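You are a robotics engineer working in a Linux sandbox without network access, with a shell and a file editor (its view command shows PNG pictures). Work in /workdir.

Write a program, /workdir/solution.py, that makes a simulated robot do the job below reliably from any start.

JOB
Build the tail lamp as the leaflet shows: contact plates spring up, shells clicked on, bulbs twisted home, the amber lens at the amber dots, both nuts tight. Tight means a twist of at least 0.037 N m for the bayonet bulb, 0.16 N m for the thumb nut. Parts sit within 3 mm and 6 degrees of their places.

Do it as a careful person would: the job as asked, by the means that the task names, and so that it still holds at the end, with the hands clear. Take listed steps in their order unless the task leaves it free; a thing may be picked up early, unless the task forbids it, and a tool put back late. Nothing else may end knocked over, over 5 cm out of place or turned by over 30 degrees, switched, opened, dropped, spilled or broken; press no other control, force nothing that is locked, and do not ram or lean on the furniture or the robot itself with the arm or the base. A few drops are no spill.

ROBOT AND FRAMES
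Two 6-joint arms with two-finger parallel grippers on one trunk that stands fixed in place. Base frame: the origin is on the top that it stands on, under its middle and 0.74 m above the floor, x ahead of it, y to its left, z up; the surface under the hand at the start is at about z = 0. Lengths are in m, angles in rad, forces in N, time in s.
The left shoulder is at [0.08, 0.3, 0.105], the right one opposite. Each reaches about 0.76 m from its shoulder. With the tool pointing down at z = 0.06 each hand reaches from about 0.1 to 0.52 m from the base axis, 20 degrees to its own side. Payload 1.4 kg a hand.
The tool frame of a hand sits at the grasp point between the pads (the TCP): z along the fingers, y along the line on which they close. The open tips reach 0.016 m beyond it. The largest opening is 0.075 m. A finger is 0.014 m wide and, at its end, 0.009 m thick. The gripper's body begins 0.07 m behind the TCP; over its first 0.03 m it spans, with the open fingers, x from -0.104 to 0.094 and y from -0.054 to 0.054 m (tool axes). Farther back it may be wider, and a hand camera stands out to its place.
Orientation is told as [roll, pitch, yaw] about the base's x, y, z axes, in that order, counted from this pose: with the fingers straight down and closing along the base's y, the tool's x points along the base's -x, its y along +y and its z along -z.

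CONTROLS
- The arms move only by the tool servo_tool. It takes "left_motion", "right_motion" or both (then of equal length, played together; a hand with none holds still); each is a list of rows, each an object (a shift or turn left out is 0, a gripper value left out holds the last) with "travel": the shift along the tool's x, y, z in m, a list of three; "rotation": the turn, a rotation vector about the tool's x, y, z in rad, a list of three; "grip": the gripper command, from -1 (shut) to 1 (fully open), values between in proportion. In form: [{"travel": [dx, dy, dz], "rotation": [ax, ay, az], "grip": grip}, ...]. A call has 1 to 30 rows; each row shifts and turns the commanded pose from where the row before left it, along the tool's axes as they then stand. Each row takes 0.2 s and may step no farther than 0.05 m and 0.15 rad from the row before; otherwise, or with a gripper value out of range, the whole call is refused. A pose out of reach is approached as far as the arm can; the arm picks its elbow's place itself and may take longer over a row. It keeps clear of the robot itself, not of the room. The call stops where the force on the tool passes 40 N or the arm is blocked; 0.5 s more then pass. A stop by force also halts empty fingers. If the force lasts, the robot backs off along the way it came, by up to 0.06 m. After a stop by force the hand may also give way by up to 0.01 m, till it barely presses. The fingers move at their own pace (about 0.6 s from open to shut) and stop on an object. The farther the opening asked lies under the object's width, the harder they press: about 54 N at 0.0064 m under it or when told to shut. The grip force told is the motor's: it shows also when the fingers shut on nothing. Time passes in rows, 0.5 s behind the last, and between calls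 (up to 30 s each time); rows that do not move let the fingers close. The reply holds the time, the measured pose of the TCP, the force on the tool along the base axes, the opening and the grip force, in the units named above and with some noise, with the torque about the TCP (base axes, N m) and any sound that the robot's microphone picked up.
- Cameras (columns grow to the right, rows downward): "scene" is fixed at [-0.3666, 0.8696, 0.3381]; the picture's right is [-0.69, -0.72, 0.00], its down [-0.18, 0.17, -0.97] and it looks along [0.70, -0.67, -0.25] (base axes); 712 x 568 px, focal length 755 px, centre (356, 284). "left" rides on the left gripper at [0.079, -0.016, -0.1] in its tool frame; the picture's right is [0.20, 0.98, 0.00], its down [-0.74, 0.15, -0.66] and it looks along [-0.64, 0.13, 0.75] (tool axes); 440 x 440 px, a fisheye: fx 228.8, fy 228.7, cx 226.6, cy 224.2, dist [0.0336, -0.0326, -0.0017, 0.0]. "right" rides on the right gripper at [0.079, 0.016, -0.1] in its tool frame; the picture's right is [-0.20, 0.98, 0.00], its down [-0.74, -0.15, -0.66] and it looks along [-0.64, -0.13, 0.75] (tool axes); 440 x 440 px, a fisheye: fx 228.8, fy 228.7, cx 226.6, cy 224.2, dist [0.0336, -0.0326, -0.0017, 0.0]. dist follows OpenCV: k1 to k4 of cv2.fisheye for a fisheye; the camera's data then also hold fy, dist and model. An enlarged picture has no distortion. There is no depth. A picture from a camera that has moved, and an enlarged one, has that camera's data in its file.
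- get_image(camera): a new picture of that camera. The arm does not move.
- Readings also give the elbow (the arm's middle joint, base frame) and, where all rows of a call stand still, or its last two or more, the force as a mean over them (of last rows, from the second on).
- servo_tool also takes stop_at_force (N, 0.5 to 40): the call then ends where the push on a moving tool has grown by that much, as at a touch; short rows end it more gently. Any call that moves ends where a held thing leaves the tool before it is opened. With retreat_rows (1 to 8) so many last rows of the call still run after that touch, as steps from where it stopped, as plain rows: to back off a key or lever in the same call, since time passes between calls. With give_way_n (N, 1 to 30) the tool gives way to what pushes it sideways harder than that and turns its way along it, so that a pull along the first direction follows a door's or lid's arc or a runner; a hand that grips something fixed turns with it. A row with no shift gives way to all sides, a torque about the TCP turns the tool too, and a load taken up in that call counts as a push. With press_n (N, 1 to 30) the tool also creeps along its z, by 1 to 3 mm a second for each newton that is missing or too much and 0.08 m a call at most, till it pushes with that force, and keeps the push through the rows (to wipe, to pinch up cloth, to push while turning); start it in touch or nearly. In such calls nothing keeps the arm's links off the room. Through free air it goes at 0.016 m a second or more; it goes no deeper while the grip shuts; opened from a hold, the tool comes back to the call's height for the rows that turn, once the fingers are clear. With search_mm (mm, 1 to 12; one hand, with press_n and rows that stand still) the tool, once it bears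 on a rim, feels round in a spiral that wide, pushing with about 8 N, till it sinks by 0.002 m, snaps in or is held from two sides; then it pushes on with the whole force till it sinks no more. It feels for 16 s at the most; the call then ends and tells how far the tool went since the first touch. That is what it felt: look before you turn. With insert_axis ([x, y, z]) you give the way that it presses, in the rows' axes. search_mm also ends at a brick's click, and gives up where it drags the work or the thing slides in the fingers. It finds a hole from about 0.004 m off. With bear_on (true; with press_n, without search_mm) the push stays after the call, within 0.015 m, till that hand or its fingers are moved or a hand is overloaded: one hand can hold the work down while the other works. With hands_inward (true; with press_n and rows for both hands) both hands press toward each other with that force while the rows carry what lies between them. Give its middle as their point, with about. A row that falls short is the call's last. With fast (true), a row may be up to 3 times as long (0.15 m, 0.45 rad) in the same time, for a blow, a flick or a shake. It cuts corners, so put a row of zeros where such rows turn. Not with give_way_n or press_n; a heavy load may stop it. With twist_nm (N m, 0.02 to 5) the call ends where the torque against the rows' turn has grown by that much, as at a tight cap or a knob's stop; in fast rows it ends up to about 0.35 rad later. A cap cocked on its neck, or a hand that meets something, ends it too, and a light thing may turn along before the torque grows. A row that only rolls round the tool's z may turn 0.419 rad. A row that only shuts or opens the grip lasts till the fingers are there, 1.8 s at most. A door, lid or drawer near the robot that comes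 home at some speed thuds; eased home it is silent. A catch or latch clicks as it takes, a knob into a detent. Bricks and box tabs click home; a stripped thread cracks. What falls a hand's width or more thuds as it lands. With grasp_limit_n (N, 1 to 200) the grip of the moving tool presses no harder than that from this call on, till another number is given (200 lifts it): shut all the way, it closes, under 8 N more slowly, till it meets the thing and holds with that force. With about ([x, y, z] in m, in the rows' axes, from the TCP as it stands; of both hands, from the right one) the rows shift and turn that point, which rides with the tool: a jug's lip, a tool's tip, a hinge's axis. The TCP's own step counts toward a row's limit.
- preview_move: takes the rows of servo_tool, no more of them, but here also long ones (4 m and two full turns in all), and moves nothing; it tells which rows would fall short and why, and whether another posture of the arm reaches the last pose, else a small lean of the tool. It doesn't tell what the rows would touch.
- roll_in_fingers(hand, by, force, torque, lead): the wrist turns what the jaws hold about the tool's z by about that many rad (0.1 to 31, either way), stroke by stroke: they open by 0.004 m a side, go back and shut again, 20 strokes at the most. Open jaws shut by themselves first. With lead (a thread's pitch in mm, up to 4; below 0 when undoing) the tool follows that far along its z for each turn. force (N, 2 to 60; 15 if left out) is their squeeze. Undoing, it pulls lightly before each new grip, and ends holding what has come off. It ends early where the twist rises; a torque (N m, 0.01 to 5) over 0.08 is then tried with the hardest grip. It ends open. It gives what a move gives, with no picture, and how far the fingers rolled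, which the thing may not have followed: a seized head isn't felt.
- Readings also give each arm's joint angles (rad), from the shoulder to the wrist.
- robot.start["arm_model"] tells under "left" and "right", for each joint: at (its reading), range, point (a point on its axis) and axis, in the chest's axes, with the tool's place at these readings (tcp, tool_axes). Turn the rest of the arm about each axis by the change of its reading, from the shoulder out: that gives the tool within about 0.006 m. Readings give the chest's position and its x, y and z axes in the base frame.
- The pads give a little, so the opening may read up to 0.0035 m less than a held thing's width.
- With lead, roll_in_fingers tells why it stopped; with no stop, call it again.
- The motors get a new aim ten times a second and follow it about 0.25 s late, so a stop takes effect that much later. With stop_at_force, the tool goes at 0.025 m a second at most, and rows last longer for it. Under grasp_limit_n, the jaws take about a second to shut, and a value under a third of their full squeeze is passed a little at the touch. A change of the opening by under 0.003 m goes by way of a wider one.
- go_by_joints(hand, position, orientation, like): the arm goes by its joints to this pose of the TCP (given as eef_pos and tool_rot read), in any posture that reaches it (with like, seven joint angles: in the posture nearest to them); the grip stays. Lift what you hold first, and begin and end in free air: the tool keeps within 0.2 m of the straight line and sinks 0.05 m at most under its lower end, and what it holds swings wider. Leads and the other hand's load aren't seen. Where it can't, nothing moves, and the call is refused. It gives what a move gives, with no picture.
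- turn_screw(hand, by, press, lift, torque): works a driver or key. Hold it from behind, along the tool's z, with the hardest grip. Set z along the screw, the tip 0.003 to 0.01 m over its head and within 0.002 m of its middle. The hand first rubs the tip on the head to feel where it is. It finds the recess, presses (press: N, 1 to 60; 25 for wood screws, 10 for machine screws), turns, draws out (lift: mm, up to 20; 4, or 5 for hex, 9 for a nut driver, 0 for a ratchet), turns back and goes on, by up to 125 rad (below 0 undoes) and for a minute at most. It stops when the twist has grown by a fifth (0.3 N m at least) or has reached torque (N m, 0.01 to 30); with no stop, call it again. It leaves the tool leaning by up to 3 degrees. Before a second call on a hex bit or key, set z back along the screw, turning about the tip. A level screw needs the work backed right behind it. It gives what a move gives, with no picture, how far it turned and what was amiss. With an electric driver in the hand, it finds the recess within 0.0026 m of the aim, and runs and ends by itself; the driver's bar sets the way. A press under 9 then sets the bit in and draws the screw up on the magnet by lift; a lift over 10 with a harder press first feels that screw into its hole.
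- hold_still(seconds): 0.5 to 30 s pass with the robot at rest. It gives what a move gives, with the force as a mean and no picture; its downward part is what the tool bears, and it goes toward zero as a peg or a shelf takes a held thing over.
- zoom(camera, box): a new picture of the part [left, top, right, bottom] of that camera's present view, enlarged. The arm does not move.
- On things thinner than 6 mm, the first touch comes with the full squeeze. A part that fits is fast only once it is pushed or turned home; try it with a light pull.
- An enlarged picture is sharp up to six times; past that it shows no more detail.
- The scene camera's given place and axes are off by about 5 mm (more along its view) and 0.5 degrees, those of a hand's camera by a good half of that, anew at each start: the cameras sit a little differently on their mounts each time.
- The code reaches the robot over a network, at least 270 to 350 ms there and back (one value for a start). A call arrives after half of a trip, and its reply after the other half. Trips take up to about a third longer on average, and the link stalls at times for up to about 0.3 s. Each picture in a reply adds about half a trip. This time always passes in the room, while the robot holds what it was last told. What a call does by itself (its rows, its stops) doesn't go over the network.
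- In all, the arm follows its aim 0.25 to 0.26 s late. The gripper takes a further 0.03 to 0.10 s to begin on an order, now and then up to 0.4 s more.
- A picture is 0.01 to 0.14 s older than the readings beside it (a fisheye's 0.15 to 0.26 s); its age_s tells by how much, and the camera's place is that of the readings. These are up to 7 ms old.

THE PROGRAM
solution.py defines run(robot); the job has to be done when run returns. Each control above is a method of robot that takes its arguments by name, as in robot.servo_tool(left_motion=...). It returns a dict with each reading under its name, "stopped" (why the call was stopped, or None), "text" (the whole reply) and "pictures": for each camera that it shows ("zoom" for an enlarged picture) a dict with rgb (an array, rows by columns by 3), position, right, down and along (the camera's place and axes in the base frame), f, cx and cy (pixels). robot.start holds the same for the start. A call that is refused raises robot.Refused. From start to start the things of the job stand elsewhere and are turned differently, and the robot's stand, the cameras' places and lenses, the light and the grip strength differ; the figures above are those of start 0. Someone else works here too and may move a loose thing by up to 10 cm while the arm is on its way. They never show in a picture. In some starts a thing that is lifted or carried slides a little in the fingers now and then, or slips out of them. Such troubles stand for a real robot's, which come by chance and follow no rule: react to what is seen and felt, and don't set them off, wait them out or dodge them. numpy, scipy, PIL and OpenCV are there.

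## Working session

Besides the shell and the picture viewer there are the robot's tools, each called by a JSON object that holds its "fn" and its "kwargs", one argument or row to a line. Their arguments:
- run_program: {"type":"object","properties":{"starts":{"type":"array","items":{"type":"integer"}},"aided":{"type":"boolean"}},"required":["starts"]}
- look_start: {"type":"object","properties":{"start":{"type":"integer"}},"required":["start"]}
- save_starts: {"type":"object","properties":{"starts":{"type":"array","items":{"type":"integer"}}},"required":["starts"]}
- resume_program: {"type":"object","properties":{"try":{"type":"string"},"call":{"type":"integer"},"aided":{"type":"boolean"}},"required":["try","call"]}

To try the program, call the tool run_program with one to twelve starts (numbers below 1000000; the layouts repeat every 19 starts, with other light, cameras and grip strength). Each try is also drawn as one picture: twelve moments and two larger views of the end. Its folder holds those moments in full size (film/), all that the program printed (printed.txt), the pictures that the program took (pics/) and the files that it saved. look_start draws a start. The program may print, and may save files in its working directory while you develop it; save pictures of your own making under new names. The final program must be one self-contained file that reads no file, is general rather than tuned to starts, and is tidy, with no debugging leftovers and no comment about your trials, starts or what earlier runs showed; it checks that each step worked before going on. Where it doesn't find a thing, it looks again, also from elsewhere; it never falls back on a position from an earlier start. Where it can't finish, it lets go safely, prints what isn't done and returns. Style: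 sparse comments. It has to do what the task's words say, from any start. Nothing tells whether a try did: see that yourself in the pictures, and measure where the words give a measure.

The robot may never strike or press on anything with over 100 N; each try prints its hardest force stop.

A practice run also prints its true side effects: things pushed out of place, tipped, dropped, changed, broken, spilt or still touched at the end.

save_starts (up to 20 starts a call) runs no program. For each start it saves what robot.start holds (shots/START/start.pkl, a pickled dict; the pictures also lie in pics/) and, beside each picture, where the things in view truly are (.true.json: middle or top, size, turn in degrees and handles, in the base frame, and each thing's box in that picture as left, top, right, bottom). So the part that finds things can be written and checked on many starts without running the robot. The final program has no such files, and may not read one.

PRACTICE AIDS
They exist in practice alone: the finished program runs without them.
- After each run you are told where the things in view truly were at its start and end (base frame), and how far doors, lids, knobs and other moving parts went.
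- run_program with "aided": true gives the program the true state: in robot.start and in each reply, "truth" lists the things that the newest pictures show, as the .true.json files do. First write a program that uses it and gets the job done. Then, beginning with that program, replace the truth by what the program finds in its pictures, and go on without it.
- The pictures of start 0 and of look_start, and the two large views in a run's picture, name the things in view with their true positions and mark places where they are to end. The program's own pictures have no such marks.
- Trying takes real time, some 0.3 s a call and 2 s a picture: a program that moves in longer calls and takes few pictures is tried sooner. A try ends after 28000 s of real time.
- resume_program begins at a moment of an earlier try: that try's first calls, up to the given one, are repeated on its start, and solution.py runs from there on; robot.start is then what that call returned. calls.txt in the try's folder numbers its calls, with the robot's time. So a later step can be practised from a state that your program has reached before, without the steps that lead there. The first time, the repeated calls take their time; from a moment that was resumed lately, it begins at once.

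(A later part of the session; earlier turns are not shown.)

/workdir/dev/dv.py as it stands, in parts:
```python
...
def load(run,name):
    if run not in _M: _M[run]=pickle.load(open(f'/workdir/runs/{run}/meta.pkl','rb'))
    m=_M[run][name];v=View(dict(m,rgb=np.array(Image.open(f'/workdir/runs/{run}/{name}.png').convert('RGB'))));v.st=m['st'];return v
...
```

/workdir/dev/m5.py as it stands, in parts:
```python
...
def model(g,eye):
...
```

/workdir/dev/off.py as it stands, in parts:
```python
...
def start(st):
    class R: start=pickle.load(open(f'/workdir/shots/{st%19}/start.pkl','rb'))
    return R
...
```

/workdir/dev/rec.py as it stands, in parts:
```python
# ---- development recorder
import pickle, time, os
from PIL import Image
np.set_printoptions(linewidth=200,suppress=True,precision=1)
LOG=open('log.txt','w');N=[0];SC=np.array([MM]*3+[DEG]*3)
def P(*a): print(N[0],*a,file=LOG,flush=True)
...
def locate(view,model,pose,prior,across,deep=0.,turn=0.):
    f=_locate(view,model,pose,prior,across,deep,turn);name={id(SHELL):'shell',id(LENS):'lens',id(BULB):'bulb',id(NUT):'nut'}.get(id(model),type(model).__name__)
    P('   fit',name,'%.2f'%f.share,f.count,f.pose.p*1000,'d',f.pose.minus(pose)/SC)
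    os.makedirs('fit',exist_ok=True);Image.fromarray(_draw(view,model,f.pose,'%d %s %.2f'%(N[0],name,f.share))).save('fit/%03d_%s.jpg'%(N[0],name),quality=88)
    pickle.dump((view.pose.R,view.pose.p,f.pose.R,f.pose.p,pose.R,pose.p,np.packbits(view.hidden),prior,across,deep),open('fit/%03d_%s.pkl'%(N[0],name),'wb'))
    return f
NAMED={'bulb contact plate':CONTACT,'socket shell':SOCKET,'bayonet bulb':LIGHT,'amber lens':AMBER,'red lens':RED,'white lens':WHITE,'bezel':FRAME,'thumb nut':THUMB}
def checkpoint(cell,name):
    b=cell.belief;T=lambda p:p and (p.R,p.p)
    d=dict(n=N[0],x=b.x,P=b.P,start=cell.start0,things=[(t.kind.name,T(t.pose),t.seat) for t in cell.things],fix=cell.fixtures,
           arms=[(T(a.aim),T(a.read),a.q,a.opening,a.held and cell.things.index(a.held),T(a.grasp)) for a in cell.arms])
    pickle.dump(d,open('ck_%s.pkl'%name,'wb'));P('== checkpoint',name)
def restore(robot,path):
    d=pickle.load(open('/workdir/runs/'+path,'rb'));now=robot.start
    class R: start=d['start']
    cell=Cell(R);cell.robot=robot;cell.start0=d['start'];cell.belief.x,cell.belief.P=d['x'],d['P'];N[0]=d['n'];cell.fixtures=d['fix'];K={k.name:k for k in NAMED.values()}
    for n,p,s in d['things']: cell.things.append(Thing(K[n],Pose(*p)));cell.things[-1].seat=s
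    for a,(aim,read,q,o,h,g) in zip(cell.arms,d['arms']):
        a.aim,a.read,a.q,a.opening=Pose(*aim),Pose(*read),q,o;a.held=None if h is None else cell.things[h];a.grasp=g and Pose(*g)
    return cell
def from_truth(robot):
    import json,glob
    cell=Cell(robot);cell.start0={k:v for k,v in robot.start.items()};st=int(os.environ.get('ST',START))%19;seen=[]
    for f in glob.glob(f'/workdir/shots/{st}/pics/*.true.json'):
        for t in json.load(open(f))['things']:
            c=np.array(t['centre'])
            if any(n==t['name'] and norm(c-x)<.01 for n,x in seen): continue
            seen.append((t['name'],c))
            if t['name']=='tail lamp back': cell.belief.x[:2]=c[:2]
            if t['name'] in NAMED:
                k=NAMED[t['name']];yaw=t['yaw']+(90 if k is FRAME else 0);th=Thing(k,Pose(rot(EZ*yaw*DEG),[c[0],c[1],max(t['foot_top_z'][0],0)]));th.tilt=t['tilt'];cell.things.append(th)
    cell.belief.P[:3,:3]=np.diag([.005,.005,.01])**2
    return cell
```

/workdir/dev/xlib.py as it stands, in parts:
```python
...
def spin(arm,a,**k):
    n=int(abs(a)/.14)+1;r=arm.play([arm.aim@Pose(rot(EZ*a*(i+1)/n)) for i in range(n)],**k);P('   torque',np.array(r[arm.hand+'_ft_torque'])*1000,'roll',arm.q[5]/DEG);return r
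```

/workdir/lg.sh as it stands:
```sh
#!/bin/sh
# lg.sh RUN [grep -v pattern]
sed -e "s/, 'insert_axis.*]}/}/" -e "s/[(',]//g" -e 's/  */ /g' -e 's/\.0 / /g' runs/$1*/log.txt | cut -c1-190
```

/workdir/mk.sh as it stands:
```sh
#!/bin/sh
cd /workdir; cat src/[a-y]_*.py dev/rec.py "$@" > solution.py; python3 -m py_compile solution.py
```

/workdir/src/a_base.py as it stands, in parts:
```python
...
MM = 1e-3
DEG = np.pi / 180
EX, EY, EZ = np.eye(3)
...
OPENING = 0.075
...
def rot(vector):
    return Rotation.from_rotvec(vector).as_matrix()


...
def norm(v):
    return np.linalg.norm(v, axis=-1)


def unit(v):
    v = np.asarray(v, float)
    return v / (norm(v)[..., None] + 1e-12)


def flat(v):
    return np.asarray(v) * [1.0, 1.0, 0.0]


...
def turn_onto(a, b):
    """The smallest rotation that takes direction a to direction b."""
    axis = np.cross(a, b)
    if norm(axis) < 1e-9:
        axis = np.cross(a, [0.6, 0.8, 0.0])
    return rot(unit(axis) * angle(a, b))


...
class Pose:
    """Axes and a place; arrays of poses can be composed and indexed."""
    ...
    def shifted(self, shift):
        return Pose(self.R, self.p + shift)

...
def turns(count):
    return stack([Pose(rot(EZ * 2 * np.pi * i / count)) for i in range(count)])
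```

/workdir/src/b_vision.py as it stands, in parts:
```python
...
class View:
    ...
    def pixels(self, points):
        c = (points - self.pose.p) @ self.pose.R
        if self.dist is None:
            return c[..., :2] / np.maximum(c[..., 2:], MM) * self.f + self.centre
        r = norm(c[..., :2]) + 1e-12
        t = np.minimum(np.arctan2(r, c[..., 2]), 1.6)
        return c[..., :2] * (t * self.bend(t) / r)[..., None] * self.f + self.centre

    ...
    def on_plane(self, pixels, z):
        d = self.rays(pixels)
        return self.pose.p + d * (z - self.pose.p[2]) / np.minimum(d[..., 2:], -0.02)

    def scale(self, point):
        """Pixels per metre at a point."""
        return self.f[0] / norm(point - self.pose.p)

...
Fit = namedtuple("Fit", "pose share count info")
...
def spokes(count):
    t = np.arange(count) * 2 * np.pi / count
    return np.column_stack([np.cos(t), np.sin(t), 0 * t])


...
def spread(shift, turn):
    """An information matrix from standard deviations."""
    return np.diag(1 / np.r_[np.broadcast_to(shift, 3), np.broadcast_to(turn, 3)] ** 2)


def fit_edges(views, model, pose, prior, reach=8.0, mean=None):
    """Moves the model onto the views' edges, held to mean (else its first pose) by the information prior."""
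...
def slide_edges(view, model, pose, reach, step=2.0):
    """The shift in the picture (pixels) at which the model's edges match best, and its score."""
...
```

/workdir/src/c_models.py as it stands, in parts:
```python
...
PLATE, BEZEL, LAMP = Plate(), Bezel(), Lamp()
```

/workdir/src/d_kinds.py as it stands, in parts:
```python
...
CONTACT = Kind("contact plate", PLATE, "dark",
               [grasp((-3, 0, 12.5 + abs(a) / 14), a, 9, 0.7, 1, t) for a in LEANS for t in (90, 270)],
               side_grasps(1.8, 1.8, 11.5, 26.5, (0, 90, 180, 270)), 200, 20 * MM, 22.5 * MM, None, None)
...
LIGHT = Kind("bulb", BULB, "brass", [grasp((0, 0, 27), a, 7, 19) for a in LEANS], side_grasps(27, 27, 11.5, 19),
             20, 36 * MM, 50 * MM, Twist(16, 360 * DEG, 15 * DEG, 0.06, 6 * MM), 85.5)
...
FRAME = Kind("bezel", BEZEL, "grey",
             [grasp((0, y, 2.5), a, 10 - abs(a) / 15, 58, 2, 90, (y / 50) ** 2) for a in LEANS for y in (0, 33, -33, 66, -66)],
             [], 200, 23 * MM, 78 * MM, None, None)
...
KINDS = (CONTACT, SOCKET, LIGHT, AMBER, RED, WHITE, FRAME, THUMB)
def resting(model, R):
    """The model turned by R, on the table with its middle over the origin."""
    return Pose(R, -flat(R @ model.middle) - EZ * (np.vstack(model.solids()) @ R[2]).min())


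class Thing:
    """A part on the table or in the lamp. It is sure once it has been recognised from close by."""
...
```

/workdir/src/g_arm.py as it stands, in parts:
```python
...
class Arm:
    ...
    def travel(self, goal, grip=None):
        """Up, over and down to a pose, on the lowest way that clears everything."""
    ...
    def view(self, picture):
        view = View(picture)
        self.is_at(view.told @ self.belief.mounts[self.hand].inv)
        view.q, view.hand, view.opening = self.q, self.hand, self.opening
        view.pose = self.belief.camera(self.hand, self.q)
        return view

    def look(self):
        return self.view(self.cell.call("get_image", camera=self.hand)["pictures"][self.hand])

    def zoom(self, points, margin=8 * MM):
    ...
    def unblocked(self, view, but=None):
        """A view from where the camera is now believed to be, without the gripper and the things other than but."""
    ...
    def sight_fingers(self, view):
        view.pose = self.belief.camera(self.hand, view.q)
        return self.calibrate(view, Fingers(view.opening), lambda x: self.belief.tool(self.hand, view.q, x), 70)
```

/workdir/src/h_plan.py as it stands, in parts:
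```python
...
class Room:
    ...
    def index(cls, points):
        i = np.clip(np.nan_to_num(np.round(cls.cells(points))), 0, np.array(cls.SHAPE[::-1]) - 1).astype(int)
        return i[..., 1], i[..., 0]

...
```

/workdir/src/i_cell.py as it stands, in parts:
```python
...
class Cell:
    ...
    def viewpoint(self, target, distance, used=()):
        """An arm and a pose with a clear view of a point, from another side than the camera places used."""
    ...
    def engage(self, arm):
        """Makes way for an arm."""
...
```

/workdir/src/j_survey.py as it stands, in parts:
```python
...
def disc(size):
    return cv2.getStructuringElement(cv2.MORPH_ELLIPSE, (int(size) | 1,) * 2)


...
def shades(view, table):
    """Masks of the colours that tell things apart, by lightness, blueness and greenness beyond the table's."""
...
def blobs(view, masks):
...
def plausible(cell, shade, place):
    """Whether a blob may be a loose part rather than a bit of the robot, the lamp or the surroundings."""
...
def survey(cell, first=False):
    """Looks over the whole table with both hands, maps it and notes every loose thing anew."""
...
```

```bash
cd /workdir; ls dev runs; cat dev/x8.py dev/x9.py dev/x10.py | cut -c1-260; ./lg.sh 016 | grep -v fit | tail -42 | cut -c1-150
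```

```text
dev:
dv.py
e1.py
e2.py
e3.py
e4.py
e5.py
fits.pkl
g.pkl
geo0.py
kin0.py
lib0.py
m1.py
m10.py
m11.py
m12.py
m13.py
m14.py
m15.py
m16.py
m17.py
m18.py
m19.py
m2.py
m20.py
m21.py
m22.py
m23.py
m24.py
m25.py
m26.py
m27.py
m3.py
m4.py
m5.py
m6.py
m7.py
m8.py
m9.py
off.py
pose6.pkl
rec.py
s0.py
s1.py
t1.py
x1.py
x10.py
x11.py
x2.py
x3.py
x4.py
x5.py
x6.py
x7.py
x8.py
x9.py
xlib.py

runs:
002_start4
003_start8
004_start8
005_start13
005_start8
006_start8
007_start8
008_start8
009_start12
010_start12
011_start12
012_start12
013_start12
014_start12
015_start12
016_start12
017_start12
018_start12
019_start19
019_start20
019_start21
019_start22
019_start23
019_start24
019_start25
019_start26
019_start27
019_start28
START=12
def run(robot):
    cell=restore(robot,'015_start12/ck_spun.pkl');y=0;arm=cell.arms[1]
    for i in range(5):
        spin(arm,.14);T(arm,y,'spin')
    arm.grip(.03);T(arm,y,'open');spin(arm,-2.4);arm.settle(Pose(arm.tool.R,cell.seat(LIGHT,0)([.0005,0,.0355])));arm.grip(0);T(arm,y,'shut')
    for i in range(12):
        spin(arm,.14);T(arm,y,'spin')
    arm.grip(.03);T(arm,y,'open')
START=12
def run(robot):
    cell=restore(robot,'015_start12/ck_spun.pkl');y=0;arm=cell.arms[1]
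    arm.grip(.03);spin(arm,-1.2);release(arm,y)
    arm=over(cell,loose(cell,AMBER)[0],y);T(arm,y,'over')
    for h in (40,25,12,5,2): lower(arm,y,h);T(arm,y)
    for i in range(3): nudge(arm,[0,0,-1.5]);T(arm,y)
    press(arm,8);T(arm,y,'pressed')
    for i in range(4): nudge(arm,[0,0,2]);T(arm,y,'up')
    nudge(arm,[0,0,-8]);T(arm,y);release(arm,y);T(arm,y);checkpoint(cell,'lens')
    b=loose(cell,FRAME)[0]
    for d in (.1,.05):
        arm.travel(cell.viewpoint(arm,b.middle,d),OPENING);arm.look();arm.zoom(b.points);sight_thing(arm,b,.015)
        for k in (-1,1): arm.zoom(b.pose(block((-29,k*60,0),(29,k*138,5))))
    checkpoint(cell,'bezelseen')
START=12
def run(robot):
    cell=restore(robot,'017_start12/ck_bezelseen.pkl');y=0;arm=cell.arms[1];b=loose(cell,FRAME)[0]
    lens=[t for t in cell.things if t.kind is AMBER][0];cell.things.remove(lens)
    arm=over(cell,b,y,[g for g in FRAME.grasps if abs(g.pose.p[1])<.012]);T(arm,y,'over');cell.things.append(lens)
    for h in (35,17): lower(arm,y,h);look(arm,y,'');T(arm,y)
    arm.settle(align(arm,cell.seat(FRAME,y),.017),.5*MM);off(arm,y,'');T(arm,y);checkpoint(cell,'bezel17')
    for h in (10,4,0): lower(arm,y,h);T(arm,y)
    look(arm,y,'');release(arm,y);T(arm,y);checkpoint(cell,'bezel')
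    y=-125
    arm=over(cell,loose(cell,THUMB)[1],y,THUMB.grasps[:1]);T(arm,y,'over')
    for i in range(6): nudge(arm,[0,0,-1.7],2);T(arm,y)
    checkpoint(cell,'nuton')
225 servo r 8 t323 [ 358.7 -204.2 68.8] F [-5 -1 -1] w29.4 
226 servo r 8 t326 [ 355.9 -204.9 66.4] F [-5 -2 -2] w29.4 
227 servo r 1 t328 [ 356.5 -205.7 67.2] F [-4 -1 0] w17.3 
228 TRUE shut [bulb 360 -200 53 -106 0) shell 360 -200 33 -25 0) back 360 -200 23 -90 0)]
229 servo r 2 t330 [ 357.1 -206. 67.3] F [-3 -1 0] w17.3 
229 torque [-10. -20. 300.] roll -6.751678780546198
230 TRUE spin [bulb 360 -200 53 -107 0) shell 360 -200 33 -25 0) back 360 -200 22 -90 0)]
231 servo r 2 t332 [ 357.7 -205.1 67.3] F [-7 -2 0] w17.3 
231 torque [100. -60. 170.] roll 0.5269188626048575
232 TRUE spin [bulb 360 -199 53 -107 0) shell 360 -199 33 -25 0) back 360 -199 22 -90 0)]
233 servo r 2 t333 [ 357.5 -205. 67.4] F [ 3 -1 2] w17.2 
233 torque [160. -20. 170.] roll 7.963691772532092
234 TRUE spin [bulb 360 -199 53 -107 0) shell 360 -199 33 -25 0) back 360 -199 22 -90 0)]
235 servo r 2 t335 [ 357.2 -205.4 67.4] F [4 0 1] w17.1 
235 torque [100. -10. 160.] roll 14.970743632379667
236 TRUE spin [bulb 360 -199 53 -107 0) shell 360 -199 33 -25 0) back 360 -199 22 -90 0)]
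237 servo r 2 t337 [ 356.7 -205.7 67.4] F [6 1 4] w17.2 
237 torque [ 70. -60. 320.] roll 21.435834282970436
238 TRUE spin [bulb 360 -199 53 -107 0) shell 360 -199 33 -25 0) back 360 -199 22 -90 0)]
239 servo r 2 t339 [ 355.5 -205. 67. ] F [7 0 4] w17.3 
239 torque [140. -50. 210.] roll 28.74603973205353
240 TRUE spin [bulb 360 -199 53 -107 0) shell 360 -199 33 -25 0) back 360 -199 22 -90 0)]
241 servo r 2 t341 [ 355. -205. 67.2] F [5 0 5] w17.3 
241 torque [140. -80. 200.] roll 36.27773381619673
242 TRUE spin [bulb 360 -199 53 -107 0) shell 360 -199 33 -25 0) back 360 -199 22 -90 0)]
243 servo r 2 t343 [ 354.6 -204.5 67.2] F [5 1 5] w17.2 
243 torque [130. -50. 250.] roll 43.45105908640919
244 TRUE spin [bulb 360 -199 53 -107 0) shell 360 -199 33 -25 0) back 360 -199 22 -90 0)]
245 servo r 2 t345 [ 354. -204.1 67.4] F [6 2 4] w17.5 
245 torque [ 60. -20. 240.] roll 50.63035951871576
246 TRUE spin [bulb 360 -199 53 -107 0) shell 360 -199 33 -25 0) back 360 -199 22 -90 0)]
247 servo r 2 t347 [ 354. -203.4 67.4] F [5 1 3] w17.4 
247 torque [100. -30. 210.] roll 58.08985993336555
248 TRUE spin [bulb 360 -199 53 -107 0) shell 360 -199 33 -25 0) back 360 -199 22 -90 0)]
249 servo r 2 t349 [ 353.8 -202.3 67.4] F [ 4 -1 5] w17.4 
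249 torque [ 190. -140. 150.] roll 66.3663025480071
250 TRUE spin [bulb 360 -199 53 -107 0) shell 360 -199 33 -25 0) back 360 -199 22 -90 0)]
251 servo r 2 t350 [ 353.9 -202.1 67.2] F [4 1 7] w17.4 
251 torque [ 50. -130. 250.] roll 73.12250232937059
252 TRUE spin [bulb 360 -199 53 -107 0) shell 360 -199 33 -25 0) back 360 -199 22 -90 0)]
253 servo r 1 t352 [ 355.4 -202.4 66.2] F [0 0 1] w30.5 
254 TRUE open [bulb 360 -199 53 -107 0) shell 360 -199 33 -25 0) back 360 -199 22 -90 0)]
```

```bash
cd /workdir; git init -q 2>/dev/null; mv src/k_job.py old/k_job_v1.py; cat > src/k_examine.py <<'EOF'
# ---------------------------------------------------------------- recognising a part from close by

def plate_guesses(view, dark, place):
    """The poses in which a contact plate's disc would have the outline of the dark patch at a place."""
    size = view.scale(place) * MM
    mask = cv2.morphologyEx(np.uint8(dark & (view.hidden == 0)), cv2.MORPH_OPEN, disc(1.2 * size))
    count, labels, boxes, centres = cv2.connectedComponentsWithStats(cv2.morphologyEx(mask, cv2.MORPH_CLOSE, disc(4 * size)))
    if count < 2:
        return []
    label = 1 + np.argmax(boxes[1:, 4] / (norm(centres[1:] - view.pixels(place)) + 5 * size))
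    rays = view.rays(cv2.convexHull(cv2.findNonZero(np.uint8(labels == label)))[:, 0])
    sight = unit(rays.mean(0))
    across = spokes(72) @ turn_onto(EZ, sight).T
    support = (rays / (rays @ sight)[:, None] @ across.T).max(0)
    widths = support + np.roll(support, 36)
    normals = np.vstack([sight * np.cos(t) + across * np.sin(t) for t in np.arange(0, 90, 2) * DEG])
    cosines = np.minimum(np.abs(normals @ across.T), 1)
    expected = (26.2 * np.sqrt(1 - cosines ** 2) + 3 * cosines) * MM
    distances = (expected ** 2).sum(1) / (expected @ widths)
    best = np.argmin(norm(expected / distances[:, None] - widths))
    middle = view.pose.p + (sight + support @ across / 36) * distances[best]
    mirrored = 2 * (normals[best] @ sight) * sight - normals[best]
    return [Pose(turn_onto(EZ, k * normal), middle - k * normal * 1.8 * MM) @ spin
            for normal in (normals[best], mirrored) for k in (-1, 1) for spin in turns(30)]


def round_guesses(view, kind, place):
    """The poses in which a turned part may stand or lie where a blob of its colour is seen."""
    lying = [spin.R @ rot(EY * kind.lying * DEG) for spin in turns(24)]
    poses = [resting(kind.model, R) for R in [np.eye(3), rot(EX * np.pi)] + lying]
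    coloured = EZ * 9 * MM if kind is LIGHT else kind.model.middle
    return [pose.shifted(flat(view.on_plane(view.pixels(place), pose(coloured)[2]) - pose(coloured))) for pose in poses]


def recognise(view, table, blob):
    """The kind and the fitted pose that explain a close view of a blob best, if any do."""
    if blob.shade == CONTACT.shade:
        guesses = [(CONTACT, pose) for pose in plate_guesses(view, shades(view, table)["dark"], blob.place)]
    else:
        guesses = [(kind, pose) for kind in KINDS if kind.shade == blob.shade for pose in round_guesses(view, kind, blob.place)]
    size = view.scale(blob.place) * MM
    scores = [slide_edges(view, kind.model, pose, (1 if kind is CONTACT else 9) * size, 0.6 * size)[1] for kind, pose in guesses]
    fits = []
    for kind, pose in [guesses[i] for i in np.argsort(scores)[::-1][:5]]:
        if kind is CONTACT:
            fit = fit_edges([view], PLATE, pose, spread(4 * MM, 10 * DEG), 1.5 * size)
        else:
            sway = 1.5 * DEG + 6 * DEG * np.abs(EZ - np.abs(pose.z[2]) * EZ)
            fit = locate(view, kind.model, pose, spread([0.01, 0.01, 0.006], sway), 0.01, 0.012)
        fits.append((kind, fit))
    return max(fits, key=lambda pair: pair[1].share, default=(None, Fit(None, 0.0, 0, None)))
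EOF
cat > dev/x12.py <<'EOF'
def run(robot):
    cell=Cell(robot);cell.start0=dict(robot.start)
    for arm in cell.arms: arm.sight_fingers(arm.view(robot.start['pictures'][arm.hand]))
    survey(cell,True);checkpoint(cell,'survey');os.makedirs('ex',exist_ok=True)
    P([(t.kind.name,round(t.votes,2),np.int32(t.middle/MM)[:2].tolist()) for t in cell.things])
    for t in sorted(cell.things,key=lambda t:t.middle[1]):
        if t.kind is FRAME: continue
        used=[]
        for k in range(2 if t.kind.shade in('dark','brass') else 1):
            try:
                arm,tool=cell.viewpoint(t.middle,.08,used);cell.engage(arm);arm.travel(tool,OPENING)
            except Failed as e: P('FAILED',e,t.kind.name,t.middle*1000);continue
            v=arm.look();used.append(v.pose.p);things=cell.things;cell.things=[]
            found=[b for b in blobs(arm.unblocked(v),shades(v,arm.table)) if b.shade==t.kind.shade and plausible(cell,b.shade,b.place)]
            b=min(found,key=lambda b:norm(b.place-t.middle),default=None)
            P('blob',t.kind.name,round(t.votes,2),t.middle*1000,b and (b.place*1000,b.width))
            if b and norm(b.place-t.middle)<.04:
                z=arm.unblocked(arm.zoom(b.place[None],norm(t.model.middle+t.model.radius*EX)+.012))
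                pickle.dump((z.pose.R,z.pose.p,np.packbits(z.hidden),tuple(b),arm.table,t.votes),open('ex/%03d.pkl'%N[0],'wb'))
            cell.things=things
            if not b: break
EOF
python3 - <<'EOF'
p='/workdir/dev/rec.py';s=open(p).read()
a=s.index('def checkpoint');b=s.index('def from_truth')
s=s[:a]+'''def checkpoint(cell,name):
    b=cell.belief;T=lambda p:p and (p.R,p.p)
    d=dict(n=N[0],x=b.x,P=b.P,start=cell.start0,things=[(t.kind.name,T(t.pose),t.seat,t.sure,t.votes,t.tried) for t in cell.things],fix=cell.fixtures,bare=cell.bare,
           arms=[(T(a.aim),T(a.read),a.q,a.opening,a.held and cell.things.index(a.held),T(a.grasp),a.table,a.parked) for a in cell.arms])
    pickle.dump(d,open('ck_%s.pkl'%name,'wb'));P('== checkpoint',name)
def restore(robot,path):
    d=pickle.load(open('/workdir/runs/'+path,'rb'))
    class R: start=d['start']
    cell=Cell(R);cell.robot=robot;cell.start0=d['start'];cell.belief.x,cell.belief.P=d['x'],d['P'];N[0]=d['n'];cell.fixtures,cell.bare=d['fix'],d['bare'];K={k.name:k for k in KINDS}
    for n,p,*s in d['things']: t=Thing(K[n],Pose(*p));t.seat,t.sure,t.votes,t.tried=s;cell.things.append(t)
    for a,(aim,read,q,o,h,g,a.table,a.parked) in zip(cell.arms,d['arms']):
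        a.aim,a.read,a.q,a.opening=Pose(*aim),Pose(*read),q,o;a.held=None if h is None else cell.things[h];a.grasp=g and Pose(*g)
    return cell
'''
s=s.replace("import pickle, time, os\nfrom PIL import Image\n","import pickle, time, os\nfrom PIL import Image\n")
open(p,'w').write(s)
EOF
./mk.sh dev/x12.py
```

```text
(no output)
```

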